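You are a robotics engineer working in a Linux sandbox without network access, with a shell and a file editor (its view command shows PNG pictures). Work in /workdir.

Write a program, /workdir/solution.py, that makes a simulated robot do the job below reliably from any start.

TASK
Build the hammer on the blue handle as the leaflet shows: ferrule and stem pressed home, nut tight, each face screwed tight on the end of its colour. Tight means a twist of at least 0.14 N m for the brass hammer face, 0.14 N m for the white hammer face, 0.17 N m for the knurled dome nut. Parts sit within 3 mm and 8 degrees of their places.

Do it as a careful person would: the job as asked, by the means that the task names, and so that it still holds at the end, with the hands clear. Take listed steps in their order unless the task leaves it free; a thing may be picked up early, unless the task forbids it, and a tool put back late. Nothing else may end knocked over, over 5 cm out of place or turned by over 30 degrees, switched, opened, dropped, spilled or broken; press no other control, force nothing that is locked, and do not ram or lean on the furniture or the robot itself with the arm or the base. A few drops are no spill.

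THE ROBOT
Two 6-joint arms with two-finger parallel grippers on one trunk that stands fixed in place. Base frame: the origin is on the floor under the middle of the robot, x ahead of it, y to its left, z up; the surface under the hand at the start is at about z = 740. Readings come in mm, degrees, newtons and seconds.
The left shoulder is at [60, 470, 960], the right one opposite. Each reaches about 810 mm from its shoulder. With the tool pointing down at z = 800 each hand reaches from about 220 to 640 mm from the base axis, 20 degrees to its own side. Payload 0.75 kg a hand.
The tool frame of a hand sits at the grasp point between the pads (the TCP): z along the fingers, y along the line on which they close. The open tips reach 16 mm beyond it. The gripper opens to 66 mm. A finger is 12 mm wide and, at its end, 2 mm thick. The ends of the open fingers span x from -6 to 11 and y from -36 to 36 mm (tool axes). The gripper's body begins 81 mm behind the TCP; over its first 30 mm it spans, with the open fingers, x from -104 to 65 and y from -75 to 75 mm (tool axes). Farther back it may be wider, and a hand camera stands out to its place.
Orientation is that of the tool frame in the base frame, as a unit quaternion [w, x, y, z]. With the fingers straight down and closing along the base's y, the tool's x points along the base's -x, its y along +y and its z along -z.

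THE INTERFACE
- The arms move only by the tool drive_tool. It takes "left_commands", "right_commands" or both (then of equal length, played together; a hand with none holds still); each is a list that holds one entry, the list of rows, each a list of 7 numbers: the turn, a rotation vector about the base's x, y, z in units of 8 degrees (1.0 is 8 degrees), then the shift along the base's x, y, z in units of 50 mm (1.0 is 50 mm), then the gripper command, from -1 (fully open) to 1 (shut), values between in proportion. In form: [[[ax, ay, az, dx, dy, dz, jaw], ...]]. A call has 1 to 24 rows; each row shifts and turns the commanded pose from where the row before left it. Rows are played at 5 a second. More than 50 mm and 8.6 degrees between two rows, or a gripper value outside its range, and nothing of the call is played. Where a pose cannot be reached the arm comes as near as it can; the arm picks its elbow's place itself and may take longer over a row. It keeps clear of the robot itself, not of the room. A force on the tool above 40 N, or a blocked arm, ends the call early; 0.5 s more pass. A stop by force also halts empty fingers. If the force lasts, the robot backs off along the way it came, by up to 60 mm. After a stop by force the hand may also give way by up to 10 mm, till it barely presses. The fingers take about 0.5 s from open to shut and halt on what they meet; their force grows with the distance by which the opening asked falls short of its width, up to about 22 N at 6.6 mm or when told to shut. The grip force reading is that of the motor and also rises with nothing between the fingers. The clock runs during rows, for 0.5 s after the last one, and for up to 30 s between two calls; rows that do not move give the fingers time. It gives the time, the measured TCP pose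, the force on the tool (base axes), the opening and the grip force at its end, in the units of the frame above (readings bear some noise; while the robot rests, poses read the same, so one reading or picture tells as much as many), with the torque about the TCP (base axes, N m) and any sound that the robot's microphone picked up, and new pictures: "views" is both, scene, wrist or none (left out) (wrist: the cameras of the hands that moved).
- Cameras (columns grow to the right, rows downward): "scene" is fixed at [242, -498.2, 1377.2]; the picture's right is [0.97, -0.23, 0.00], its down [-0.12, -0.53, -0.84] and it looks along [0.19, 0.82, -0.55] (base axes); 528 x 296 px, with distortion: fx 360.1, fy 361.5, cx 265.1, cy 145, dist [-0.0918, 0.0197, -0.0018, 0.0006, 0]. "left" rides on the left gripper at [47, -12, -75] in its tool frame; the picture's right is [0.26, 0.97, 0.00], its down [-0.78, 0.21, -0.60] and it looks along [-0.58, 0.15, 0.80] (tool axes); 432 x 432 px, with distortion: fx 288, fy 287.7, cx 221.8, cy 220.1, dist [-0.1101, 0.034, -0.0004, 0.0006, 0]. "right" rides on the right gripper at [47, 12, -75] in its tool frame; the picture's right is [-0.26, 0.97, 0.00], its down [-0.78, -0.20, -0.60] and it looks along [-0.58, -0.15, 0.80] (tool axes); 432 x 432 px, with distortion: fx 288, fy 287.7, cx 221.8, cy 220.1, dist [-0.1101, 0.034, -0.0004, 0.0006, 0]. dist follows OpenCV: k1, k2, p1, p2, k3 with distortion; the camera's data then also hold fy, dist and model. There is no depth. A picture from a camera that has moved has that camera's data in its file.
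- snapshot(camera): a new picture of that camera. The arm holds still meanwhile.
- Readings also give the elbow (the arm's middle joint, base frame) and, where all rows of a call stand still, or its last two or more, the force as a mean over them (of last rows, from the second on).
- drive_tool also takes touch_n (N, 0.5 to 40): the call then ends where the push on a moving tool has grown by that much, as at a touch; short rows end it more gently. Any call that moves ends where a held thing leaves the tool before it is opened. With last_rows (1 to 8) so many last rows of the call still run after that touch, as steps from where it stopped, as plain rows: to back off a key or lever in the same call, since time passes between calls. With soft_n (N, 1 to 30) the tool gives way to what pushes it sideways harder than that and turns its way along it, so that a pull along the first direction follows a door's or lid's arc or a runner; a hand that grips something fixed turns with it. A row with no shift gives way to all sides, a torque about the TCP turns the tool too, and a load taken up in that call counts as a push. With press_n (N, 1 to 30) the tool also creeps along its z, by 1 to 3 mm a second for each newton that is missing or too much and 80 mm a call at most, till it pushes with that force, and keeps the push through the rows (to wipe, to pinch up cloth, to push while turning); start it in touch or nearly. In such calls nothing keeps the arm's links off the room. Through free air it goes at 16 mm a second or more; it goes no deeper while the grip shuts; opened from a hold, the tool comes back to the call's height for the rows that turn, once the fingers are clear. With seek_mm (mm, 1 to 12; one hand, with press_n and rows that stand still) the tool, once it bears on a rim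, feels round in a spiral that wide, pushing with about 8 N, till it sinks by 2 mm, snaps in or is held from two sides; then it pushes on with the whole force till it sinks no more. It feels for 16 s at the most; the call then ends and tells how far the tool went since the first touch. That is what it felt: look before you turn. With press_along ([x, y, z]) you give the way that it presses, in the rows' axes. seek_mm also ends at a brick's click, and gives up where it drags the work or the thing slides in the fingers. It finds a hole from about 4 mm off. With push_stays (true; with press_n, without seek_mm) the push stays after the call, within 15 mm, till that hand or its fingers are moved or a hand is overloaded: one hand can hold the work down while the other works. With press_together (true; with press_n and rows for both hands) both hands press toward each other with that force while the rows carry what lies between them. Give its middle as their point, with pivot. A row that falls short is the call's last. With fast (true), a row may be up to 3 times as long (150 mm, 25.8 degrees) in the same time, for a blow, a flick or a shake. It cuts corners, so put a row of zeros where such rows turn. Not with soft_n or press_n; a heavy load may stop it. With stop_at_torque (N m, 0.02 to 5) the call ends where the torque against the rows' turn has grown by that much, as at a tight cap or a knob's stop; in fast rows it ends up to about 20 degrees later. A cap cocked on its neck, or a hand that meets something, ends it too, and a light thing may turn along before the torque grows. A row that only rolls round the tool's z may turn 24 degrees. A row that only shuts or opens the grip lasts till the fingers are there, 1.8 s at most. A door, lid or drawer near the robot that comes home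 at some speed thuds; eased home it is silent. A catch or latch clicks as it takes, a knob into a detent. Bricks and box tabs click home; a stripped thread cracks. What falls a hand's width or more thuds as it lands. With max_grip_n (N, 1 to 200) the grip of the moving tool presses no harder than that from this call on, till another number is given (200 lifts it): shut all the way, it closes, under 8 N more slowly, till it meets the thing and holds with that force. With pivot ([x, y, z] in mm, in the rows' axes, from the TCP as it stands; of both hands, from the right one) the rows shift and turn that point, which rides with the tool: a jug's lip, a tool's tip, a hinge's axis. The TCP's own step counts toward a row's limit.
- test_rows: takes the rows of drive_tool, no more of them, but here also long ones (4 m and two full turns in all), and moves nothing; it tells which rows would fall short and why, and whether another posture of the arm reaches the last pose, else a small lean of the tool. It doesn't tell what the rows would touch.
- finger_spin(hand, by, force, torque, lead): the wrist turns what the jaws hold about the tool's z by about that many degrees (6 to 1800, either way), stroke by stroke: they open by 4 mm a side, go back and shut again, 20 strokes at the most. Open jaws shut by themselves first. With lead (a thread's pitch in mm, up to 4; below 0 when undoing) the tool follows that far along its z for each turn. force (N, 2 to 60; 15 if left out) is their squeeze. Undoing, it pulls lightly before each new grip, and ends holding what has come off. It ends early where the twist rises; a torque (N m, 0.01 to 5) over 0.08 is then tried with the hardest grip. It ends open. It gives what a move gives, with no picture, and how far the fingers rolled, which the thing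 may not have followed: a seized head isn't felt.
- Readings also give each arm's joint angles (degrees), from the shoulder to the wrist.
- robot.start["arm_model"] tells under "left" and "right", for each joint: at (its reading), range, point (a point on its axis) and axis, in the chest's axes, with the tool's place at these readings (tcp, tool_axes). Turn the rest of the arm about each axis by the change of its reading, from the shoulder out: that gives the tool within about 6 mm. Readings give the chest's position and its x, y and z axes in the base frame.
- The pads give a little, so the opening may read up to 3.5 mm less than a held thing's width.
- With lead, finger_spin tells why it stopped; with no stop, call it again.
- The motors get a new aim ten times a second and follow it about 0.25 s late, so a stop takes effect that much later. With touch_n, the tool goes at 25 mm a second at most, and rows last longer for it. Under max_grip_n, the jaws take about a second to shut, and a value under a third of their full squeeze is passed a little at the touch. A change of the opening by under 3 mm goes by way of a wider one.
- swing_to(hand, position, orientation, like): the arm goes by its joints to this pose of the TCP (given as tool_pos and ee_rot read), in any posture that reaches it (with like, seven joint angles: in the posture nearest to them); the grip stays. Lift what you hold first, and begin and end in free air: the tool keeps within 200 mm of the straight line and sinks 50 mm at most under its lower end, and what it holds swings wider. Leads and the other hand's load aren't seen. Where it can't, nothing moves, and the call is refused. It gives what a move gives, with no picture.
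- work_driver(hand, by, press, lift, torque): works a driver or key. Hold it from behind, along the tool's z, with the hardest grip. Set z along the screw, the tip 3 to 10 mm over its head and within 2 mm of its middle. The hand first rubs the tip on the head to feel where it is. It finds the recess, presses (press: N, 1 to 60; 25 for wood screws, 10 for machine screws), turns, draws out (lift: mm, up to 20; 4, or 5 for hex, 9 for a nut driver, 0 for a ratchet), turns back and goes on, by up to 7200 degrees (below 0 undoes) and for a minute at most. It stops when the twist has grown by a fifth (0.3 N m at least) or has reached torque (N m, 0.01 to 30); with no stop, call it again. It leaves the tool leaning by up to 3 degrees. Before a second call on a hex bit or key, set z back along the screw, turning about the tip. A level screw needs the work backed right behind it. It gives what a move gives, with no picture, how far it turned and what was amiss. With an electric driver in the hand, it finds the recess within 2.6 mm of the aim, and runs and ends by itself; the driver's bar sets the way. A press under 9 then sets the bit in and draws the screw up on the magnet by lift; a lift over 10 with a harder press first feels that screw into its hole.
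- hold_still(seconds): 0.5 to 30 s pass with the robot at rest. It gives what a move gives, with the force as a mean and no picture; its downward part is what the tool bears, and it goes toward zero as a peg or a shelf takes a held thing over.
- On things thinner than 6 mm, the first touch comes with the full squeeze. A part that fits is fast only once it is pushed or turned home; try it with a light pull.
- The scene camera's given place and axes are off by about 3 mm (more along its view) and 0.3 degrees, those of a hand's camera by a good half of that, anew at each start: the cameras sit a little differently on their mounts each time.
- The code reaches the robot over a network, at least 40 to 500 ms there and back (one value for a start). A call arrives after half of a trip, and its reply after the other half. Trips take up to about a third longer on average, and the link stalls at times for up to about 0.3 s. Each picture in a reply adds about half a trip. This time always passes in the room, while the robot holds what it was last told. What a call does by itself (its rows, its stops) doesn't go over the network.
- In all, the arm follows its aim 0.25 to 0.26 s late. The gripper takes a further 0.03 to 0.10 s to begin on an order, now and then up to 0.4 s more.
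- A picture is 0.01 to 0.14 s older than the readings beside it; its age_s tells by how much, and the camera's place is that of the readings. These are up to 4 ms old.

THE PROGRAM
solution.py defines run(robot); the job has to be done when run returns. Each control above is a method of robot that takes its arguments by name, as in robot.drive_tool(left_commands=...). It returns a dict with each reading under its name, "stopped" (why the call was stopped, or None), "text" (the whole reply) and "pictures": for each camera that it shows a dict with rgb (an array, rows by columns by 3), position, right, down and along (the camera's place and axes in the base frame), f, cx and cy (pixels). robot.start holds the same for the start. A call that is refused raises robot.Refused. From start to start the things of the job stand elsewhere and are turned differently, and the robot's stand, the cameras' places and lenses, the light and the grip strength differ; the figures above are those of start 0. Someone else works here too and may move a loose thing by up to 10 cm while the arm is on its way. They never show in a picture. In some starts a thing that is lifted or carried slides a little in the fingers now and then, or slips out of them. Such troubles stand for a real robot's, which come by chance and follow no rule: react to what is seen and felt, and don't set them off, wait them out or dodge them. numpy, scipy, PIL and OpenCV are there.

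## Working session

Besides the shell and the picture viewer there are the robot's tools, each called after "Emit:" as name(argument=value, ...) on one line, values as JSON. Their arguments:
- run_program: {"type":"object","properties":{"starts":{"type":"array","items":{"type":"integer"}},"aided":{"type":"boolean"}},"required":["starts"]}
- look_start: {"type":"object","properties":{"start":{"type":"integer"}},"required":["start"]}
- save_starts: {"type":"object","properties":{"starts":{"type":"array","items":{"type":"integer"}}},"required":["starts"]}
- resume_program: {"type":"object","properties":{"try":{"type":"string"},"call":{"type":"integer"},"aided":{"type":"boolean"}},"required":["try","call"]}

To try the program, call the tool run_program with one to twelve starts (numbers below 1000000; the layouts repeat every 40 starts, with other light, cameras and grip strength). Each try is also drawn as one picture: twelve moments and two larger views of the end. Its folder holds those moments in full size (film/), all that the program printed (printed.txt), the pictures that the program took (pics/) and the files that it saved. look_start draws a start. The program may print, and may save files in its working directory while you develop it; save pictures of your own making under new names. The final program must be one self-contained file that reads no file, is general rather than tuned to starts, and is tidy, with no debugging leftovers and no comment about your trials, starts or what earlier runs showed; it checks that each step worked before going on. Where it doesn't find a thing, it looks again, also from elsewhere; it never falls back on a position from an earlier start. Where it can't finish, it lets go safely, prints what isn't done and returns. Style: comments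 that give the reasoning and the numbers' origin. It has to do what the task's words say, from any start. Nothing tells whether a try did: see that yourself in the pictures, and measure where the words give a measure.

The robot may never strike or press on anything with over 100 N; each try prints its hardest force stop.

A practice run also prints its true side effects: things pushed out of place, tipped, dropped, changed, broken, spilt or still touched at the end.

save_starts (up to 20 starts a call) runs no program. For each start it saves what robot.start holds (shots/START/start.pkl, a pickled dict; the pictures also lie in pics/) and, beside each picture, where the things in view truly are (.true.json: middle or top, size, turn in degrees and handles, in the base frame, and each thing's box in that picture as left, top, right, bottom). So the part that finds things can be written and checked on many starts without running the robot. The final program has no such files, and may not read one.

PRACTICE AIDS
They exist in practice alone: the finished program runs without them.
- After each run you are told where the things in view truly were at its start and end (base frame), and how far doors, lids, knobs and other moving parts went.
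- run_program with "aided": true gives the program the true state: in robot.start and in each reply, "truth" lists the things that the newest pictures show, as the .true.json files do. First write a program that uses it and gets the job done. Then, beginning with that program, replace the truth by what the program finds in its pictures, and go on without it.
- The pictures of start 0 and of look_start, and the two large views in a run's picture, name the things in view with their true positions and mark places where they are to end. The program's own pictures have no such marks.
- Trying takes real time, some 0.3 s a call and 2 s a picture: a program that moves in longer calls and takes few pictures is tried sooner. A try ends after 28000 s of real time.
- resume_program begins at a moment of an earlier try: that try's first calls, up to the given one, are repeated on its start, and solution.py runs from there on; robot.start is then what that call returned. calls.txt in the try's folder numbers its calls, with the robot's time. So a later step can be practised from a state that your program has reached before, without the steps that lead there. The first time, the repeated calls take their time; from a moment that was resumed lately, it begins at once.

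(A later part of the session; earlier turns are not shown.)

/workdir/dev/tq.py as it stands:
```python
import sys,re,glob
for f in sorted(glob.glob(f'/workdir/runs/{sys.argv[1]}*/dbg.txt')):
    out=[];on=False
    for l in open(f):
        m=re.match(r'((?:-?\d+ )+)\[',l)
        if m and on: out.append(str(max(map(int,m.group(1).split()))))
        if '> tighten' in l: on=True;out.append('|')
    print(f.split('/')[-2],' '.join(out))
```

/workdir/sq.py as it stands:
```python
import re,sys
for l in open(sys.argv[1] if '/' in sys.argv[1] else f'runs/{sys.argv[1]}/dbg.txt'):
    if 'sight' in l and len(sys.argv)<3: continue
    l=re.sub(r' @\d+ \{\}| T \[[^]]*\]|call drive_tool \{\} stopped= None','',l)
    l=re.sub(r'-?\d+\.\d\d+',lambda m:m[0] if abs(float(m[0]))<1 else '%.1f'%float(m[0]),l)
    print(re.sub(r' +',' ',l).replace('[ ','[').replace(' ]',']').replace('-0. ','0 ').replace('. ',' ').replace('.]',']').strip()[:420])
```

Emit:
run_program(starts=[105,108,81,95,96,109,83,90,111], aided=true)

```text
start 105: the program ran to its end; ended at 2034 s after 1273 calls; force stops 0; side effects: none; picture: runs/057_start105/film.png
truly, at the start (base frame, mm): copper neck sleeve middle [441.0, -162.0, 771.0], turned 3.0 degrees; black hammer head middle [527.0, -80.0, 775.0], turned 101.0 degrees; hammer ferrule middle [483.0, 320.0, 746.0], turned 14.0 degrees; steel hammer stem middle [401.0, 43.0, 806.0], turned -4.0 degrees; knurled dome nut middle [313.0, 124.0, 749.0], turned -101.0 degrees; brass hammer face middle [382.0, -70.0, 763.0], turned -112.0 degrees; white hammer face middle [354.0, -19.0, 763.0], turned -84.0 degrees; drilled hammer handle middle [485.0, 55.0, 833.0], turned -90.0 degrees; orange tin lid middle [400.0, -248.0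, 747.0], turned -90.0 degrees; steel holding block middle [485.0, 55.0, 772.0], turned -90.0 degrees; small wax tin middle [400.0, -335.0, 758.0], turned -90.0 degrees; orange tin lid middle [490.0, -248.0, 747.0], turned -90.0 degrees; hammer parts board middle [475.0, 55.0, 761.0], turned -90.0 degrees; small wax tin middle [490.0, -335.0, 758.0], turned -90.0 degrees; polish bottle middle [400.0, -415.0, 783.0], turned -90.0 degrees
truly, at the end (base frame, mm): copper neck sleeve middle [484.0, 55.0, 928.0], turned -60.0 degrees; black hammer head middle [483.0, 55.0, 958.0], turned 86.0 degrees; hammer ferrule middle [484.0, 55.0, 901.0], turned 147.0 degrees; steel hammer stem middle [484.0, 54.0, 929.0], turned -43.0 degrees; knurled dome nut middle [484.0, 54.0, 980.0], turned 102.0 degrees; brass hammer face middle [483.0, 21.0, 958.0], turned 179.0 degrees; white hammer face middle [483.0, 88.0, 958.0], turned 179.0 degrees; polish bottle middle [490.0, -415.0, 783.0], turned -90.0 degrees; polish bottle middle [400.0, -415.0, 783.0], turned -90.0 degrees; small wax tin middle [490.0, -335.0, 758.0], turned -90.0 degrees; small wax tin middle [400.0, -335.0, 758.0], turned -90.0 degrees; yellow duster middle [442.0, 487.0, 761.0], its own corners [[488.0, 379.0, 741.0], [482.0, 458.0, 741.0], [391.0, 576.0, 743.0], [441.0, 396.0, 750.0]], 19% lying open; orange tin lid middle [490.0, -248.0, 747.0], turned -90.0 degrees; brown polish stand middle [590.0, -356.0, 755.0], turned -90.0 degrees; orange tin lid middle [400.0, -248.0, 747.0], turned -90.0 degrees; pink cloth middle [686.0, 434.0, 764.0], its own corners [[691.0, 541.0, 741.0], [680.0, 448.0, 741.0], [623.0, 396.0, 782.0], [669.0, 501.0, 751.0]], 23% lying open
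Trouble: the ferrule does not snap, so it is turned over
Trouble: no hand gets a good grip on the stem
The hammer is built.
calls 1274 real 2484 cpu 206 rss 433

start 108: the program ran to its end; ended at 1284 s after 815 calls; force stops 0; side effects: none; picture: runs/057_start108/film.png
truly, at the start (base frame, mm): copper neck sleeve middle [472.0, 228.0, 771.0], turned -105.0 degrees; black hammer head middle [527.0, -30.0, 775.0], turned 109.0 degrees; hammer ferrule middle [315.0, 154.0, 746.0], turned 44.0 degrees; steel hammer stem middle [451.0, 383.0, 792.0], turned 94.0 degrees; knurled dome nut middle [337.0, -92.0, 756.0], turned 74.0 degrees; brass hammer face middle [507.0, -93.0, 763.0], turned 113.0 degrees; white hammer face middle [409.0, -174.0, 749.0], turned 33.0 degrees; drilled hammer handle middle [485.0, 105.0, 833.0], turned -90.0 degrees; orange tin lid middle [387.0, -208.0, 747.0], turned -87.0 degrees; steel holding block middle [485.0, 105.0, 772.0], turned -90.0 degrees; small wax tin middle [400.0, -285.0, 758.0], turned -90.0 degrees; orange tin lid middle [490.0, -198.0, 747.0], turned -90.0 degrees; hammer parts board middle [475.0, 105.0, 761.0], turned -90.0 degrees; small wax tin middle [490.0, -285.0, 758.0], turned -90.0 degrees; polish bottle middle [400.0, -365.0, 783.0], turned -90.0 degrees
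truly, at the end (base frame, mm): copper neck sleeve middle [484.0, 105.0, 928.0], turned -154.0 degrees; black hammer head middle [484.0, 105.0, 958.0], turned 93.0 degrees; hammer ferrule middle [484.0, 105.0, 901.0], turned 58.0 degrees; steel hammer stem middle [484.0, 105.0, 929.0], turned -33.0 degrees; knurled dome nut middle [484.0, 105.0, 980.0], turned 122.0 degrees; brass hammer face middle [484.0, 72.0, 958.0], turned 0.0 degrees; white hammer face middle [484.0, 138.0, 958.0], turned -1.0 degrees; polish bottle middle [490.0, -365.0, 783.0], turned -90.0 degrees; polish bottle middle [400.0, -365.0, 783.0], turned -90.0 degrees; small wax tin middle [490.0, -285.0, 758.0], turned -90.0 degrees; small wax tin middle [400.0, -285.0, 758.0], turned -90.0 degrees; brown polish stand middle [590.0, -306.0, 755.0], turned -90.0 degrees; yellow duster middle [442.0, 537.0, 761.0], its own corners [[488.0, 429.0, 741.0], [482.0, 508.0, 741.0], [391.0, 626.0, 743.0], [441.0, 446.0, 750.0]], 19% lying open; drilled hammer handle middle [484.0, 105.0, 833.0], turned -63.0 degrees; orange tin lid middle [386.0, -210.0, 747.0], turned -86.0 degrees; orange tin lid middle [490.0, -198.0, 747.0], turned -90.0 degrees
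Trouble: the ferrule does not snap, so it is turned over
The hammer is built.
calls 816 real 1788 cpu 150 rss 401

start 81: the program ran to its end; ended at 1465 s after 968 calls; force stops 0; side effects: none; picture: runs/057_start81/film.png
truly, at the start (base frame, mm): copper neck sleeve middle [433.0, 133.0, 771.0], turned -164.0 degrees; black hammer head middle [527.0, -80.0, 775.0], turned 101.0 degrees; hammer ferrule middle [539.0, 293.0, 755.0], turned 21.0 degrees; steel hammer stem middle [378.0, 33.0, 806.0], turned 134.0 degrees; knurled dome nut middle [480.0, -188.0, 751.0], turned 31.0 degrees; brass hammer face middle [401.0, -143.0, 763.0], turned -129.0 degrees; white hammer face middle [363.0, -29.0, 763.0], turned 24.0 degrees; drilled hammer handle middle [485.0, 55.0, 833.0], turned -90.0 degrees; orange tin lid middle [400.0, -248.0, 747.0], turned -90.0 degrees; steel holding block middle [485.0, 55.0, 772.0], turned -90.0 degrees; hammer parts board middle [475.0, 55.0, 761.0], turned -90.0 degrees; orange tin lid middle [490.0, -248.0, 747.0], turned -90.0 degrees; small wax tin middle [400.0, -335.0, 758.0], turned -90.0 degrees; small wax tin middle [490.0, -335.0, 758.0], turned -90.0 degrees; polish bottle middle [400.0, -415.0, 783.0], turned -90.0 degrees; polish bottle middle [490.0, -415.0, 783.0], turned -90.0 degrees
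truly, at the end (base frame, mm): copper neck sleeve middle [484.0, 55.0, 928.0], turned -145.0 degrees; black hammer head middle [483.0, 55.0, 958.0], turned 87.0 degrees; hammer ferrule middle [484.0, 55.0, 901.0], turned -147.0 degrees; steel hammer stem middle [484.0, 55.0, 929.0], turned 133.0 degrees; knurled dome nut middle [484.0, 55.0, 980.0], turned 24.0 degrees; brass hammer face middle [483.0, 22.0, 958.0], turned 0.0 degrees; white hammer face middle [483.0, 88.0, 958.0], turned 177.0 degrees; polish bottle middle [490.0, -415.0, 783.0], turned -90.0 degrees; polish bottle middle [400.0, -415.0, 783.0], turned -90.0 degrees; small wax tin middle [490.0, -335.0, 758.0], turned -90.0 degrees; yellow duster middle [443.0, 487.0, 761.0], its own corners [[488.0, 379.0, 741.0], [482.0, 458.0, 741.0], [391.0, 576.0, 743.0], [441.0, 396.0, 750.0]], 19% lying open; orange tin lid middle [490.0, -248.0, 747.0], turned -90.0 degrees; brown polish stand middle [590.0, -356.0, 755.0], turned -90.0 degrees; orange tin lid middle [400.0, -248.0, 747.0], turned -90.0 degrees; pink cloth middle [686.0, 434.0, 764.0], its own corners [[691.0, 541.0, 741.0], [680.0, 447.0, 741.0], [624.0, 396.0, 782.0], [670.0, 500.0, 751.0]], 23% lying open; drilled hammer handle middle [484.0, 55.0, 833.0], turned -101.0 degrees
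The hammer is built.
calls 969 real 2131 cpu 168 rss 405

start 95: the program ran to its end; ended at 2125 s after 1069 calls; force stops 0; side effects: none; picture: runs/057_start95/film.png
truly, at the start (base frame, mm): copper neck sleeve middle [356.0, -131.0, 771.0], turned -81.0 degrees; black hammer head middle [527.0, -80.0, 775.0], turned 105.0 degrees; hammer ferrule middle [453.0, 249.0, 760.0], turned -77.0 degrees; steel hammer stem middle [488.0, 138.0, 806.0], turned -17.0 degrees; knurled dome nut middle [407.0, 172.0, 763.0], turned -125.0 degrees; brass hammer face middle [505.0, -212.0, 754.0], turned -27.0 degrees; white hammer face middle [512.0, -153.0, 763.0], turned 1.0 degrees; drilled hammer handle middle [485.0, 55.0, 833.0], turned -90.0 degrees; steel holding block middle [485.0, 55.0, 772.0], turned -90.0 degrees; orange tin lid middle [400.0, -248.0, 747.0], turned -90.0 degrees; hammer parts board middle [475.0, 55.0, 761.0], turned -90.0 degrees; orange tin lid middle [474.0, -251.0, 747.0], turned -95.0 degrees; small wax tin middle [400.0, -335.0, 758.0], turned -90.0 degrees; polish bottle middle [400.0, -415.0, 783.0], turned -90.0 degrees; polish bottle middle [490.0, -415.0, 783.0], turned -90.0 degrees
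truly, at the end (base frame, mm): copper neck sleeve middle [483.0, 54.0, 928.0], turned -38.0 degrees; black hammer head middle [483.0, 54.0, 958.0], turned 94.0 degrees; hammer ferrule middle [483.0, 54.0, 901.0], turned -8.0 degrees; steel hammer stem middle [483.0, 54.0, 929.0], turned 0.0 degrees; knurled dome nut middle [483.0, 54.0, 980.0], turned -113.0 degrees; brass hammer face middle [483.0, 21.0, 958.0], turned 0.0 degrees; white hammer face middle [482.0, 88.0, 958.0], turned -179.0 degrees; polish bottle middle [490.0, -415.0, 783.0], turned -90.0 degrees; polish bottle middle [400.0, -415.0, 783.0], turned -90.0 degrees; small wax tin middle [490.0, -335.0, 758.0], turned -90.0 degrees; small wax tin middle [400.0, -335.0, 758.0], turned -90.0 degrees; yellow duster middle [443.0, 487.0, 761.0], its own corners [[488.0, 379.0, 741.0], [482.0, 458.0, 741.0], [391.0, 576.0, 743.0], [441.0, 396.0, 750.0]], 19% lying open; orange tin lid middle [474.0, -251.0, 747.0], turned -95.0 degrees; orange tin lid middle [400.0, -248.0, 747.0], turned -90.0 degrees; brown polish stand middle [590.0, -356.0, 755.0], turned -90.0 degrees; pink cloth middle [686.0, 434.0, 764.0], its own corners [[691.0, 541.0, 741.0], [680.0, 447.0, 741.0], [624.0, 396.0, 782.0], [670.0, 500.0, 751.0]], 23% lying open
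Trouble: the stem is not seen on the hammer
Trouble: the stem is not seen on the hammer
Trouble: stopped in row 8 (right hand): the held thing left the tool; the commanded pose is now the measured one
The hammer is built.
calls 1070 real 2474 cpu 267 rss 366

start 96: the program ran to its end; ended at 1902 s after 1103 calls; force stops 0; side effects: none; picture: runs/057_start96/film.png
truly, at the start (base frame, mm): copper neck sleeve middle [389.0, 20.0, 771.0], turned -71.0 degrees; black hammer head middle [527.0, -80.0, 775.0], turned 106.0 degrees; hammer ferrule middle [365.0, 223.0, 760.0], turned -17.0 degrees; steel hammer stem middle [572.0, 136.0, 806.0], turned 95.0 degrees; knurled dome nut middle [413.0, -202.0, 749.0], turned 86.0 degrees; brass hammer face middle [372.0, 140.0, 763.0], turned -106.0 degrees; white hammer face middle [564.0, -209.0, 749.0], turned 131.0 degrees; drilled hammer handle middle [485.0, 55.0, 833.0], turned -90.0 degrees; orange tin lid middle [368.0, -244.0, 747.0], turned -94.0 degrees; steel holding block middle [485.0, 55.0, 772.0], turned -90.0 degrees; hammer parts board middle [475.0, 55.0, 761.0], turned -90.0 degrees; orange tin lid middle [490.0, -248.0, 747.0], turned -90.0 degrees; small wax tin middle [400.0, -335.0, 758.0], turned -90.0 degrees; small wax tin middle [490.0, -335.0, 758.0], turned -90.0 degrees; polish bottle middle [400.0, -415.0, 783.0], turned -90.0 degrees; polish bottle middle [490.0, -415.0, 783.0], turned -90.0 degrees
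truly, at the end (base frame, mm): copper neck sleeve middle [485.0, 55.0, 928.0], turned -131.0 degrees; black hammer head middle [485.0, 55.0, 958.0], turned 98.0 degrees; hammer ferrule middle [485.0, 55.0, 901.0], turned 93.0 degrees; steel hammer stem middle [485.0, 55.0, 929.0], turned 92.0 degrees; knurled dome nut middle [485.0, 55.0, 980.0], turned -45.0 degrees; brass hammer face middle [485.0, 21.0, 958.0], turned 0.0 degrees; white hammer face middle [485.0, 88.0, 958.0], turned -180.0 degrees; polish bottle middle [490.0, -415.0, 783.0], turned -90.0 degrees; polish bottle middle [400.0, -415.0, 783.0], turned -90.0 degrees; small wax tin middle [490.0, -335.0, 758.0], turned -90.0 degrees; small wax tin middle [400.0, -335.0, 758.0], turned -90.0 degrees; yellow duster middle [443.0, 487.0, 761.0], its own corners [[488.0, 379.0, 741.0], [482.0, 458.0, 741.0], [391.0, 576.0, 743.0], [441.0, 396.0, 750.0]], 19% lying open; orange tin lid middle [490.0, -248.0, 747.0], turned -90.0 degrees; brown polish stand middle [590.0, -356.0, 755.0], turned -90.0 degrees; orange tin lid middle [368.0, -244.0, 747.0], turned -94.0 degrees; pink cloth middle [686.0, 434.0, 764.0], its own corners [[691.0, 541.0, 741.0], [680.0, 447.0, 741.0], [624.0, 396.0, 782.0], [670.0, 500.0, 751.0]], 23% lying open
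Trouble: stopped in row 16 (left hand): the held thing left the tool; the commanded pose is now the measured one
Trouble: stopped in row 10 (left hand): the held thing left the tool; the commanded pose is now the measured one
Trouble: stopped in row 12 (right hand): the held thing left the tool; the commanded pose is now the measured one
The hammer is built.
calls 1104 real 2294 cpu 194 rss 355

start 109: the program ran to its end; ended at 1150 s after 705 calls; force stops 0; side effects: none; picture: runs/057_start109/film.png
truly, at the start (base frame, mm): copper neck sleeve middle [561.0, -14.0, 759.0], turned 171.0 degrees; black hammer head middle [477.0, -30.0, 775.0], turned 110.0 degrees; hammer ferrule middle [416.0, 356.0, 748.0], turned -178.0 degrees; steel hammer stem middle [495.0, 212.0, 806.0], turned 32.0 degrees; knurled dome nut middle [374.0, -74.0, 763.0], turned -122.0 degrees; brass hammer face middle [418.0, -180.0, 756.0], turned 70.0 degrees; white hammer face middle [315.0, 153.0, 763.0], turned 52.0 degrees; drilled hammer handle middle [435.0, 105.0, 833.0], turned -90.0 degrees; orange tin lid middle [350.0, -198.0, 747.0], turned -90.0 degrees; steel holding block middle [435.0, 105.0, 772.0], turned -90.0 degrees; orange tin lid middle [447.0, -203.0, 747.0], turned -92.0 degrees; hammer parts board middle [425.0, 105.0, 761.0], turned -90.0 degrees; small wax tin middle [350.0, -285.0, 758.0], turned -90.0 degrees; small wax tin middle [440.0, -285.0, 758.0], turned -90.0 degrees; polish bottle middle [350.0, -365.0, 783.0], turned -90.0 degrees; polish bottle middle [440.0, -365.0, 783.0], turned -90.0 degrees
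truly, at the end (base frame, mm): copper neck sleeve middle [434.0, 105.0, 928.0], turned 172.0 degrees; black hammer head middle [434.0, 104.0, 958.0], turned 97.0 degrees; hammer ferrule middle [434.0, 105.0, 901.0], turned 156.0 degrees; steel hammer stem middle [434.0, 105.0, 929.0], turned 44.0 degrees; knurled dome nut middle [434.0, 105.0, 980.0], turned 176.0 degrees; brass hammer face middle [434.0, 71.0, 958.0], turned 0.0 degrees; white hammer face middle [434.0, 138.0, 958.0], turned 0.0 degrees; polish bottle middle [440.0, -365.0, 783.0], turned -90.0 degrees; polish bottle middle [350.0, -365.0, 783.0], turned -90.0 degrees; small wax tin middle [440.0, -285.0, 758.0], turned -90.0 degrees; brown polish stand middle [540.0, -306.0, 755.0], turned -90.0 degrees; small wax tin middle [350.0, -285.0, 758.0], turned -90.0 degrees; drilled hammer handle middle [434.0, 105.0, 833.0], turned -90.0 degrees; yellow duster middle [393.0, 537.0, 761.0], its own corners [[438.0, 429.0, 741.0], [432.0, 508.0, 741.0], [341.0, 626.0, 743.0], [391.0, 446.0, 750.0]], 19% lying open; pink cloth middle [636.0, 484.0, 764.0], its own corners [[641.0, 591.0, 741.0], [630.0, 497.0, 741.0], [574.0, 446.0, 782.0], [620.0, 550.0, 751.0]], 23% lying open; orange tin lid middle [350.0, -198.0, 747.0], turned -90.0 degrees
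The hammer is built.
calls 706 real 1614 cpu 143 rss 393

start 83: the program ran to its end; ended at 1240 s after 779 calls; force stops 0; side effects: none; picture: runs/057_start83/film.png
truly, at the start (base frame, mm): copper neck sleeve middle [267.0, -48.0, 752.0], turned -70.0 degrees; black hammer head middle [477.0, -80.0, 775.0], turned 105.0 degrees; hammer ferrule middle [319.0, 271.0, 760.0], turned -30.0 degrees; steel hammer stem middle [366.0, 281.0, 806.0], turned 7.0 degrees; knurled dome nut middle [499.0, -155.0, 763.0], turned -68.0 degrees; brass hammer face middle [340.0, 6.0, 763.0], turned -34.0 degrees; white hammer face middle [505.0, 55.0, 763.0], turned -177.0 degrees; drilled hammer handle middle [435.0, 55.0, 833.0], turned -90.0 degrees; steel holding block middle [435.0, 55.0, 772.0], turned -90.0 degrees; hammer parts board middle [425.0, 55.0, 761.0], turned -90.0 degrees; orange tin lid middle [350.0, -248.0, 747.0], turned -90.0 degrees; yellow duster middle [393.0, 487.0, 761.0], its own corners [[438.0, 379.0, 741.0], [432.0, 458.0, 741.0], [341.0, 576.0, 743.0], [391.0, 396.0, 750.0]], 19% lying open; orange tin lid middle [440.0, -248.0, 747.0], turned -90.0 degrees; small wax tin middle [350.0, -335.0, 758.0], turned -90.0 degrees; hammer leaflet middle [699.0, 34.0, 875.0], turned -91.0 degrees; pink cloth middle [636.0, 434.0, 764.0], its own corners [[641.0, 541.0, 741.0], [630.0, 447.0, 741.0], [574.0, 396.0, 782.0], [620.0, 500.0, 751.0]], 23% lying open
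truly, at the end (base frame, mm): copper neck sleeve middle [434.0, 55.0, 928.0], turned 53.0 degrees; black hammer head middle [435.0, 55.0, 958.0], turned 101.0 degrees; hammer ferrule middle [434.0, 55.0, 901.0], turned 36.0 degrees; steel hammer stem middle [434.0, 55.0, 929.0], turned -149.0 degrees; knurled dome nut middle [434.0, 55.0, 980.0], turned -159.0 degrees; brass hammer face middle [434.0, 22.0, 958.0], turned 0.0 degrees; white hammer face middle [435.0, 89.0, 958.0], turned 0.0 degrees; polish bottle middle [440.0, -415.0, 783.0], turned -90.0 degrees; polish bottle middle [350.0, -415.0, 783.0], turned -90.0 degrees; small wax tin middle [440.0, -335.0, 758.0], turned -90.0 degrees; yellow duster middle [393.0, 487.0, 761.0], its own corners [[438.0, 379.0, 741.0], [432.0, 458.0, 741.0], [341.0, 576.0, 743.0], [391.0, 396.0, 750.0]], 19% lying open; brown polish stand middle [540.0, -356.0, 755.0], turned -90.0 degrees; small wax tin middle [350.0, -335.0, 758.0], turned -90.0 degrees; orange tin lid middle [440.0, -248.0, 747.0], turned -90.0 degrees; pink cloth middle [636.0, 434.0, 764.0], its own corners [[641.0, 541.0, 741.0], [630.0, 447.0, 741.0], [574.0, 396.0, 782.0], [620.0, 500.0, 751.0]], 23% lying open; orange tin lid middle [350.0, -248.0, 747.0], turned -90.0 degrees
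The hammer is built.
calls 780 real 1713 cpu 179 rss 417

start 90: the program ran to its end; ended at 1435 s after 742 calls; force stops 0; side effects: none; picture: runs/057_start90/film.png
truly, at the start (base frame, mm): copper neck sleeve middle [524.0, 283.0, 771.0], turned -104.0 degrees; black hammer head middle [477.0, 20.0, 775.0], turned 111.0 degrees; hammer ferrule middle [313.0, 245.0, 760.0], turned -116.0 degrees; steel hammer stem middle [508.0, 182.0, 806.0], turned 15.0 degrees; knurled dome nut middle [392.0, -20.0, 763.0], turned 148.0 degrees; brass hammer face middle [414.0, 29.0, 763.0], turned 141.0 degrees; white hammer face middle [385.0, -102.0, 755.0], turned -177.0 degrees; orange tin lid middle [350.0, -148.0, 747.0], turned -90.0 degrees; drilled hammer handle middle [435.0, 155.0, 833.0], turned -90.0 degrees; orange tin lid middle [440.0, -148.0, 747.0], turned -90.0 degrees; small wax tin middle [350.0, -235.0, 758.0], turned -90.0 degrees; small wax tin middle [440.0, -235.0, 758.0], turned -90.0 degrees; polish bottle middle [350.0, -315.0, 783.0], turned -90.0 degrees; steel holding block middle [435.0, 155.0, 772.0], turned -90.0 degrees; polish bottle middle [440.0, -315.0, 783.0], turned -90.0 degrees; hammer parts board middle [425.0, 155.0, 761.0], turned -90.0 degrees
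truly, at the end (base frame, mm): copper neck sleeve middle [434.0, 156.0, 928.0], turned -91.0 degrees; black hammer head middle [434.0, 156.0, 958.0], turned 86.0 degrees; hammer ferrule middle [434.0, 156.0, 901.0], turned -102.0 degrees; steel hammer stem middle [434.0, 156.0, 929.0], turned -6.0 degrees; knurled dome nut middle [434.0, 156.0, 980.0], turned 98.0 degrees; brass hammer face middle [433.0, 122.0, 958.0], turned 179.0 degrees; white hammer face middle [434.0, 189.0, 958.0], turned -1.0 degrees; polish bottle middle [440.0, -315.0, 783.0], turned -90.0 degrees; polish bottle middle [350.0, -315.0, 783.0], turned -90.0 degrees; drilled hammer handle middle [434.0, 156.0, 833.0], turned -91.0 degrees; small wax tin middle [440.0, -235.0, 758.0], turned -90.0 degrees; brown polish stand middle [540.0, -256.0, 755.0], turned -90.0 degrees; small wax tin middle [350.0, -235.0, 758.0], turned -90.0 degrees; steel holding block middle [434.0, 156.0, 772.0], turned -90.0 degrees; hammer parts board middle [425.0, 155.0, 761.0], turned -90.0 degrees; yellow duster middle [392.0, 587.0, 761.0], its own corners [[438.0, 479.0, 741.0], [432.0, 558.0, 741.0], [341.0, 676.0, 743.0], [390.0, 496.0, 750.0]], 19% lying open
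Trouble: the left hand shut to 0 mm on the sleeve
The hammer is built.
calls 743 real 1913 cpu 161 rss 327

start 111: the program ran to its end; ended at 1548 s after 954 calls; force stops 0; side effects: none; picture: runs/057_start111/film.png
truly, at the start (base frame, mm): copper neck sleeve middle [314.0, -12.0, 751.0], turned -86.0 degrees; black hammer head middle [527.0, -80.0, 775.0], turned 106.0 degrees; hammer ferrule middle [371.0, -69.0, 760.0], turned -134.0 degrees; steel hammer stem middle [466.0, -54.0, 806.0], turned -96.0 degrees; knurled dome nut middle [413.0, 98.0, 763.0], turned 66.0 degrees; brass hammer face middle [485.0, 172.0, 763.0], turned 176.0 degrees; white hammer face middle [397.0, -2.0, 763.0], turned -131.0 degrees; drilled hammer handle middle [485.0, 55.0, 833.0], turned -90.0 degrees; steel holding block middle [485.0, 55.0, 772.0], turned -90.0 degrees; hammer parts board middle [475.0, 55.0, 761.0], turned -90.0 degrees; yellow duster middle [443.0, 487.0, 761.0], its own corners [[488.0, 379.0, 741.0], [482.0, 458.0, 741.0], [391.0, 576.0, 743.0], [441.0, 396.0, 750.0]], 19% lying open; orange tin lid middle [400.0, -248.0, 747.0], turned -90.0 degrees; small wax tin middle [400.0, -335.0, 758.0], turned -90.0 degrees; orange tin lid middle [490.0, -248.0, 747.0], turned -90.0 degrees; hammer leaflet middle [748.0, 72.0, 875.0], turned -89.0 degrees
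truly, at the end (base frame, mm): copper neck sleeve middle [483.0, 54.0, 928.0], turned -75.0 degrees; black hammer head middle [483.0, 54.0, 958.0], turned 72.0 degrees; hammer ferrule middle [483.0, 54.0, 901.0], turned -136.0 degrees; steel hammer stem middle [483.0, 54.0, 929.0], turned -103.0 degrees; knurled dome nut middle [483.0, 53.0, 980.0], turned -117.0 degrees; brass hammer face middle [483.0, 20.0, 958.0], turned -179.0 degrees; white hammer face middle [482.0, 87.0, 958.0], turned 4.0 degrees; polish bottle middle [490.0, -415.0, 783.0], turned -90.0 degrees; small wax tin middle [490.0, -335.0, 758.0], turned -90.0 degrees; yellow duster middle [443.0, 487.0, 761.0], its own corners [[488.0, 379.0, 741.0], [482.0, 458.0, 741.0], [391.0, 576.0, 743.0], [441.0, 396.0, 750.0]], 19% lying open; orange tin lid middle [490.0, -248.0, 747.0], turned -90.0 degrees; orange tin lid middle [400.0, -248.0, 747.0], turned -90.0 degrees; brown polish stand middle [590.0, -356.0, 755.0], turned -90.0 degrees; pink cloth middle [686.0, 434.0, 764.0], its own corners [[691.0, 541.0, 741.0], [680.0, 447.0, 741.0], [624.0, 396.0, 782.0], [670.0, 500.0, 751.0]], 23% lying open; drilled hammer handle middle [483.0, 54.0, 833.0], turned -122.0 degrees; steel holding block middle [484.0, 54.0, 772.0], turned -90.0 degrees
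The hammer is built.
calls 955 real 2086 cpu 151 rss 406
```

```bash
cd /workdir; cat show.sh; grep -n "TROUBLE\|DONE" runs/057_start105/dbg.txt runs/057_start95/dbg.txt runs/057_start90/dbg.txt | cut -c1-200; python3 dev/tq.py 057
```

```text
# usage: show.sh RUN|PREFIX [first-call] [width] [last-call]
if [ -d runs/$1 ]; then L=runs/$1; else L=$(ls -d runs/$1*); fi
for r in $L; do echo "== $r"; python3 sq.py $r/dbg.txt | grep -v '> plan_grasp\|^~\|^File\|^try\| sight ' | awk -v n=${2:-0} -v m=${4:-99999} '{if (match($0,/^\[[0-9]+\]/)) k=substr($0,2,RLENGTH-2)+0; if (k>=n && k<=m) print}' | cut -c1-${3:-170}; done
runs/057_start105/dbg.txt:29:[46] DONE
runs/057_start105/dbg.txt:74:[86] TROUBLE the ferrule does not snap, so it is turned over @ slide_on lower
runs/057_start105/dbg.txt:107:[143] DONE ferrule
runs/057_start105/dbg.txt:189:[267] TROUBLE no hand gets a good grip on the stem @ slide_on fetch
runs/057_start105/dbg.txt:269:[394] DONE stem
runs/057_start105/dbg.txt:290:[427] DONE sleeve
runs/057_start105/dbg.txt:322:[484] DONE head
runs/057_start105/dbg.txt:506:[989] DONE nut
runs/057_start105/dbg.txt:549:[1123] DONE brass face
runs/057_start105/dbg.txt:595:[1272] DONE white face
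runs/057_start95/dbg.txt:29:[49] DONE
runs/057_start95/dbg.txt:74:[90] DONE ferrule
runs/057_start95/dbg.txt:99:[133] TROUBLE the stem is not seen on the hammer @ slide_on is_home
runs/057_start95/dbg.txt:140:[194] TROUBLE the stem is not seen on the hammer @ slide_on is_home
runs/057_start95/dbg.txt:190:[279] DONE stem
runs/057_start95/dbg.txt:211:[307] DONE sleeve
runs/057_start95/dbg.txt:248:[356] DONE head
runs/057_start95/dbg.txt:401:[723] DONE nut
runs/057_start95/dbg.txt:433:[775] TROUBLE stopped in row 8 (right hand): the held thing left the tool; the commanded pose is now the measured one @ screw_on fetch pick glide follow play
runs/057_start95/dbg.txt:478:[922] DONE brass face
runs/057_start95/dbg.txt:524:[1068] DONE white face
runs/057_start90/dbg.txt:30:[49] DONE
runs/057_start90/dbg.txt:75:[78] DONE ferrule
runs/057_start90/dbg.txt:95:[102] DONE stem
runs/057_start90/dbg.txt:103:[110] TROUBLE the left hand shut to 0 mm on the sleeve @ slide_on fetch pick take
runs/057_start90/dbg.txt:132:[161] DONE sleeve
runs/057_start90/dbg.txt:169:[205] DONE head
runs/057_start90/dbg.txt:267:[442] DONE nut
runs/057_start90/dbg.txt:322:[593] DONE brass face
runs/057_start90/dbg.txt:368:[740] DONE white face
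057_start105 | 43 35 38 37 37 | 19 16 47 41 | 21 17 53 61
057_start108 | 35 42 38 | 28 21 51 44 | 16 15 45 46
057_start109 | 36 44 45 | 24 21 52 49 | 18 16 58 50
057_start111 | 45 38 33 36 35 | 19 20 53 45 | 14 15 41 47
057_start81 | 37 45 36 36 40 | 21 22 42 39 45 | 17 16 41 57
057_start83 | 37 44 45 | 18 22 44 45 | 19 17 37 38
057_start90 | 41 39 46 | 22 25 45 55 | 19 21 42 44
057_start95 | 46 36 40 | 20 18 44 42 | 19 16 44 42
057_start96 | 36 52 42 49 | 21 20 47 40 | 18 18 42 48
```

```bash
cd /workdir && bash show.sh 057_start105 143 190 394 | grep -v "^\[[0-9]*\] seen" | head -120
```

```text
== runs/057_start105
[143] hammer l 236 0.34 [-0.02 -0.19 0.16] [-0.5 -0.44 202.9] TRUTH head [42 -135 21] t
[143] gap ferrule 0.4 sup 0.73 ang 74 ferrule [0 0 147] tilt 0 yaw 165.0
[143] DONE ferrule
[143] checkpoint 143
[143] > locate stem t 328
[143] < plan_grasp 1.1 left pitch 10 open 28
[147] > take left stem t 338
[153] inhand left at [2.7 0.45 12.1] pitch 8.2 w 8.3 112 0.75 centre [-85.9 -11.1 93.6] tilt 1.1 TRUTH stem [-85 -11 95] tilt 0 yaw -4.0
[153] > put_down left t 350
[155] inhand left at [2.4 0.42 12.5] pitch 8.0 w 8.3 110 0.75 centre [-32.6 122.2 98.6] tilt 0.5 TRUTH stem [-32 123 100] tilt 1 yaw 40.0
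[159] > locate stem t 364
[159] < plan_grasp 1.1 left pitch 10 open 28
[162] > take left stem t 367
[168] inhand left at [2.0 0.31 11.0] pitch 8.4 w 8.3 107 0.71 centre [-34.5 123.6 95.3] tilt 0.8 TRUTH stem [-34 124 96] tilt 1 yaw 40.0
[168] > put_down left t 379
[170] inhand left at [2.1 0.3 11.0] pitch 8.3 w 8.3 108 0.73 centre [-32.7 125.0 97.8] tilt 0.1 TRUTH stem [-32 126 99] tilt 2 yaw 41.0
[174] > locate stem t 391
[174] < plan_grasp 1.1 left pitch 10 open 28
[177] > take left stem t 394
[183] inhand left at [2.1 0.38 12.1] pitch 8.8 w 8.7 123 0.76 centre [-32.3 122.6 94.4] tilt 1.5 TRUTH stem [-32 123 95] tilt 0 yaw 41.0
[183] > put_down left t 405
[185] inhand left at [2.2 0.35 11.9] pitch 8.9 w 8.7 123 0.77 centre [-32.6 122.8 98.0] tilt 0.4 TRUTH stem [-32 124 99] tilt 2 yaw 48.0
[189] > locate stem t 419
[189] < plan_grasp 1.1 left pitch 10 open 28
[192] > take left stem t 422
[198] inhand left at [2.4 0.36 12.6] pitch 8.8 w 8.3 108 0.74 centre [-34.3 124.2 93.9] tilt 1.2 TRUTH stem [-34 125 95] tilt 0 yaw 48.0
[198] > put_down left t 433
[200] inhand left at [2.4 0.34 12.7] pitch 8.7 w 8.3 110 0.77 centre [-31.9 141.9 97.7] tilt 0.3 TRUTH stem [-31 143 99] tilt 1 yaw 56.0
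[204] > locate stem t 446
[204] < plan_grasp 1.1 left pitch 10 open 28
[207] > take left stem t 450
[213] inhand left at [3.1 0.38 12.3] pitch 9.0 w 8.3 118 0.78 centre [-34.3 143.2 95.1] tilt 0.9 TRUTH stem [-34 144 96] tilt 0 yaw 56.0
[213] > put_down left t 461
[215] inhand left at [2.9 0.42 12.9] pitch 8.1 w 8.3 118 0.75 centre [-34.1 141.2 95.7] tilt 0.9 TRUTH stem [-34 142 97] tilt 1 yaw 64.0
[219] > locate stem t 474
[219] < plan_grasp 1.1 left pitch 10 open 28
[222] > take left stem t 477
[228] inhand left at [3.2 0.33 11.2] pitch 9.0 w 8.7 122 0.79 centre [-35.1 142.6 95.7] tilt 1.0 TRUTH stem [-35 143 97] tilt 0 yaw 64.0
[228] > put_down left t 488
[230] inhand left at [3.0 0.39 11.1] pitch 8.9 w 8.7 123 0.79 centre [-33.3 141.1 96.6] tilt 0.1 TRUTH stem [-33 142 97] tilt 1 yaw 72.0
[234] > locate stem t 502
[234] < plan_grasp 1.1 left pitch 10 open 28
[237] > take left stem t 505
[243] inhand left at [2.7 0.39 12.3] pitch 8.3 w 8.7 124 0.76 centre [-31.9 141.3 95.2] tilt 1.3 TRUTH stem [-32 142 96] tilt 0 yaw 72.0
[243] > put_down left t 516
[245] inhand left at [2.7 0.38 12.2] pitch 8.2 w 8.7 125 0.75 centre [-33.2 142.2 96.4] tilt 0.2 TRUTH stem [-33 143 97] tilt 2 yaw 72.0
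[249] > locate stem t 529
[249] < plan_grasp 1.1 left pitch 10 open 28
[252] > take left stem t 532
[261] inhand left at [2.8 0.41 11.2] pitch 7.8 w 8.3 117 0.76 centre [-32.2 138.9 93.0] tilt 1.6 TRUTH stem [-32 140 94] tilt 1 yaw 72.0
[261] > put_down left t 546
[263] inhand left at [3.0 0.33 10.8] pitch 8.1 w 8.3 119 0.76 centre [-32.6 142.2 97.7] tilt 0.5 TRUTH stem [-32 143 99] tilt 2 yaw 79.0
[267] TROUBLE no hand gets a good grip on the stem @ slide_on fetch
[267] checkpoint 267
[269] > locate stem t 560
[269] < plan_grasp 1.1 left pitch 10 open 28
[272] > take left stem t 564
[279] inhand left at [2.5 0.34 10.7] pitch 8.9 w 8.3 116 0.75 centre [-33.3 140.6 94.7] tilt 1.1 TRUTH stem [-33 141 96] tilt 0 yaw 79.0
[279] > put_down left t 576
[281] inhand left at [2.6 0.32 10.7] pitch 8.8 w 8.3 116 0.75 centre [-32.9 160.8 97.7] tilt 0.2 TRUTH stem [-32 162 98] tilt 1 yaw 87.0
[285] > locate stem t 588
[285] < plan_grasp 1.1 left pitch 10 open 28
[288] > take left stem t 591
[295] inhand left at [3.2 0.38 12.3] pitch 8.3 w 8.3 118 0.77 centre [-34.2 159.8 95.6] tilt 1.4 TRUTH stem [-34 161 97] tilt 0 yaw 88.0
[295] > put_down left t 603
[297] inhand left at [3.2 0.39 12.3] pitch 8.2 w 8.3 118 0.76 centre [-31.9 159.7 97.3] tilt 0.1 TRUTH stem [-31 161 98] tilt 2 yaw 87.0
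[301] > locate stem t 616
[301] < plan_grasp 1.1 left pitch 10 open 28
[304] > take left stem t 619
[312] inhand left at [2.3 0.4 12.3] pitch 8.1 w 8.3 117 0.78 centre [-32.4 158.9 95.6] tilt 1.5 TRUTH stem [-32 160 97] tilt 0 yaw 87.0
[312] > put_down left t 633
[314] inhand left at [2.4 0.41 12.3] pitch 8.1 w 8.3 117 0.75 centre [-31.8 160.6 97.2] tilt 0.1 TRUTH stem [-32 161 98] tilt 2 yaw 87.0
[318] > locate stem t 645
[318] < plan_grasp 1.1 left pitch 10 open 28
[321] > take left stem t 648
[327] inhand left at [3.4 0.27 11.8] pitch 9.1 w 8.7 123 0.74 centre [-35.8 161.2 96.7] tilt 0.7 TRUTH stem [-35 162 97] tilt 1 yaw 87.0
[327] > put_down left t 659
[329] inhand left at [3.5 0.25 11.7] pitch 9.0 w 8.7 124 0.76 centre [-33.4 178.3 96.2] tilt 0.3 TRUTH stem [-33 179 97] tilt 1 yaw 95.0
[333] > locate stem t 673
[333] < plan_grasp 1.1 left pitch 10 open 28
[336] > take left stem t 676
[343] inhand left at [2.4 0.39 12.3] pitch 8.8 w 8.7 122 0.77 centre [-32.7 177.3 95.4] tilt 1.4 TRUTH stem [-33 178 97] tilt 0 yaw 95.0
[343] > put_down left t 688
[345] inhand left at [2.4 0.39 12.5] pitch 8.7 w 8.7 123 0.77 centre [-31.8 177.8 97.7] tilt 0.3 TRUTH stem [-32 179 99] tilt 2 yaw 95.0
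[349] > locate stem t 701
[349] < plan_grasp 1.1 left pitch 10 open 28
[352] > take left stem t 704
[360] inhand left at [3.2 0.31 10.2] pitch 9.1 w 8.7 125 0.76 centre [-32.8 177.1 95.6] tilt 0.6 TRUTH stem [-33 178 96] tilt 1 yaw 95.0
[360] > put_down left t 717
[362] inhand left at [3.2 0.32 10.5] pitch 9.0 w 8.7 125 0.78 centre [-33.0 178.4 96.8] tilt 0.2 TRUTH stem [-33 179 97] tilt 1 yaw 95.0
[366] > locate stem t 730
[366] < plan_grasp 1.1 left pitch 10 open 28
[369] > take left stem t 734
[375] inhand left at [3.4 0.46 11.2] pitch 10.0 w 8.3 107 0.74 centre [-33.9 177.7 97.6] tilt 1.1 TRUTH stem [-34 178 97] tilt 1 yaw 95.0
[375] > bring left t 745
[378] inhand left at [2.9 0.64 12.0] pitch 9.5 w 8.3 113 0.74 centre [-0.36 0.39 223.1] tilt 0.3 TRUTH stem [1 0 224] tilt 0 yaw -19.0
[379] hammer l 223 0.37 [0 1.1 -0.54] [5.5 -2.5 203.6] TRUTH head [42 -135 21] t
[384] > pass_ledge left t 762
[387] heard: snap
[387] > press_home left t 767
[394] hammer l 299 0.38 [-0.1 0.03 -0.03] [0.45 -0.14 203.4] TRUTH head [42 -135 21] t
[394] gap stem 0.7 sup 0.69 ang 68 stem [0 0 175] tilt 0 yaw -19.0
[394] DONE stem
[394] checkpoint 394
[394] > locate sleeve t 782
[394] < plan_grasp 3.9 right pitch 40 open 41
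```

```bash
cd /workdir && bash show.sh 057_start95 90 190 279 | grep -v "^\[[0-9]*\] seen" | head -120
```

```text
== runs/057_start95
[90] hammer l 160 0.36 [-0.16 -0.04 0.09] [-0.06 1.1 203.8] TRUTH head [42 -135 21] t
[90] gap ferrule 0.5 sup 0.69 ang 78 ferrule [0 0 147] tilt 0 yaw -1.0
[90] DONE ferrule
[90] checkpoint 90
[90] > locate stem t 268
[90] < plan_grasp 1.3 left pitch 20 open 28
[93] > take left stem t 275
[102] inhand left at [3.6 0.77 11.2] pitch 20.1 w 8.5 119 0.32 centre [1.9 84.3 96.3] tilt 1.5 TRUTH stem [2 85 53] tilt 1 yaw -18.0
[102] > bring left t 292
[104] inhand left at [3.6 0.77 11.2] pitch 20.1 w 8.5 119 0.34 centre [0.69 3.0 224.7] tilt 2.1 TRUTH stem [-2 9 182] tilt 8 yaw -4.0
[105] hammer l 227 0.43 [1.1 0.4 2.0] [2.0 -5.6 205.1] TRUTH head [42 -135 21] t
[115] > pass_ledge left t 311
[120] > press_home left t 322
[129] hammer l 315 0.57 [0.07 0.15 -0.22] [0.34 -0.18 203.4] TRUTH head [42 -135 21] t
[129] gap stem -3.3 sup 0.36 ang 66 stem [-20 126 11] tilt 98 yaw -7.0
[131] hammer l 306 0.54 [-0.1 0.07 -0.12] [0.12 0.52 203.4] TRUTH head [42 -135 21] t
[131] gap stem 0.2 sup 0.31 ang 71 stem [-20 126 11] tilt 98 yaw -7.0
[133] hammer l 290 0.53 [0.21 0.12 -0.75] [1.0 -0.68 203.4] TRUTH head [42 -135 21] t
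[133] gap stem 1.8 sup 0.31 ang 67 stem [-20 126 11] tilt 98 yaw -7.0
[133] TROUBLE the stem is not seen on the hammer @ slide_on is_home
[133] checkpoint 133
[135] > locate stem t 355
[150] match NEAR stem 0.12 [-2 76 52] 4 e 66.7 t 0/98
[150] match stem 0.82 [-20 127 11] 5 e 0.8 t 98/98
[150] match stem 0.64 [106 116 72] 1 e 139.9 t 174/98
[150] > look_closely t 393
[157] match NEAR stem 0.81 [-20 127 11] 5 e 0.9 t 98/98
[157] < plan_grasp 5.6 left pitch 50 open 28
[161] > take left stem t 457
[170] inhand left at [-1.3 1.3 17.9] pitch 44.9 w 8.5 75 0.69 centre [-19.0 118.2 56.6] tilt 92.4 TRUTH stem [-20 125 56] tilt 98 yaw -8.0
[170] > bring left t 474
[173] inhand left at [-1.1 1.6 18.6] pitch 44.9 w 8.5 75 0.7 centre [0.42 0.41 222.8] tilt 1.3 TRUTH stem [2 1 230] tilt 7 yaw -130.0
[174] hammer l 2 0.62 [-0.08 -0.15 -0.71] [-0.74 0.41 203.7] TRUTH head [42 -135 21] t
[177] > pass_ledge left t 490
[180] > press_home left t 497
[185] heard: thud
[189] hammer l 197 0.68 [0.17 -0.15 0.08] [-0.73 -0.8 203.5] TRUTH head [42 -135 21] t
[189] gap stem 16.2 sup 0.37 ang 68 stem [-40 -116 11] tilt 98 yaw -33.0
[191] hammer l 205 0.71 [0.14 -0.03 -0.03] [-0.11 -0.62 203.4] TRUTH head [42 -135 21] t
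[191] gap stem 27.9 sup 0.31 ang 66 stem [-40 -116 11] tilt 98 yaw -33.0
[194] hammer l 282 0.58 [0.03 0.11 0.11] [0.41 -0.27 203.7] TRUTH head [42 -135 21] t
[194] gap stem 0.1 sup 0.26 ang 70 stem [-40 -116 11] tilt 98 yaw -33.0
[194] TROUBLE the stem is not seen on the hammer @ slide_on is_home
[194] checkpoint 194
[196] > locate stem t 533
[210] match NEAR stem -0.01 [-13 131 52] 4 e 252.2 t 0/98
[210] > look_closely t 572
[218] match NEAR stem 0.80 [-40 -116 10] 5 e 0.8 t 97/98
[218] < plan_grasp 8.3 right pitch 105 open 28
[222] > take right stem t 636
[230] inhand right at [6.8 -0.09 5.8] pitch 104.1 w 8.1 121 0.82 centre [-44.4 -120.3 51.9] tilt 97.6 TRUTH stem [-44 -120 51] tilt 97 yaw -33.0
[230] > hand_over right t 652
[232] inhand right at [6.9 -0.02 5.5] pitch 103.9 w 8.1 122 0.85 centre [-44.3 -73.0 140.7] tilt 42.1 TRUTH stem [-44 -72 140] tilt 42 yaw 48.0
[235] > take left stem t 663
[246] inhand left at [2.1 -0.52 31.9] pitch 4.5 w 8.5 104 0.64 centre [-45.0 -71.5 141.6] tilt 42.1 TRUTH stem [-44 -71 140] tilt 43 yaw 47.0
[246] > put_down left t 688
[248] inhand left at [2.5 -0.13 32.4] pitch 3.9 w 8.5 102 0.69 centre [-32.3 177.7 101.4] tilt 1.8 TRUTH stem [-33 178 101] tilt 6 yaw 97.0
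[252] > locate stem t 705
[252] < plan_grasp 1.2 left pitch 20 open 28
[255] > take left stem t 709
[261] inhand left at [3.6 0.22 11.7] pitch 20.1 w 8.5 121 0.81 centre [-32.4 175.4 97.7] tilt 0.1 TRUTH stem [-32 175 97] tilt 0 yaw 97.0
[261] > bring left t 722
[263] inhand left at [3.8 0.11 11.1] pitch 20.2 w 8.5 122 0.77 centre [-1.3 -0.01 222.9] tilt 0.8 TRUTH stem [-1 0 222] tilt 1 yaw 7.0
[264] hammer l 220 0.72 [-0.2 -0.06 0.12] [-0.51 0.66 203.2] TRUTH head [42 -135 21] t
[269] > pass_ledge left t 737
[273] heard: snap
[273] > press_home left t 745
[279] hammer l 302 0.5 [0.08 -0.08 0.11] [-0.01 0.19 203.5] TRUTH head [42 -135 21] t
[279] gap stem 1.0 sup 0.66 ang 70 stem [0 0 175] tilt 0 yaw 7.0
[279] DONE stem
[279] checkpoint 279
[279] > locate sleeve t 758
[279] < plan_grasp 2.5 left pitch 30 open 41
```

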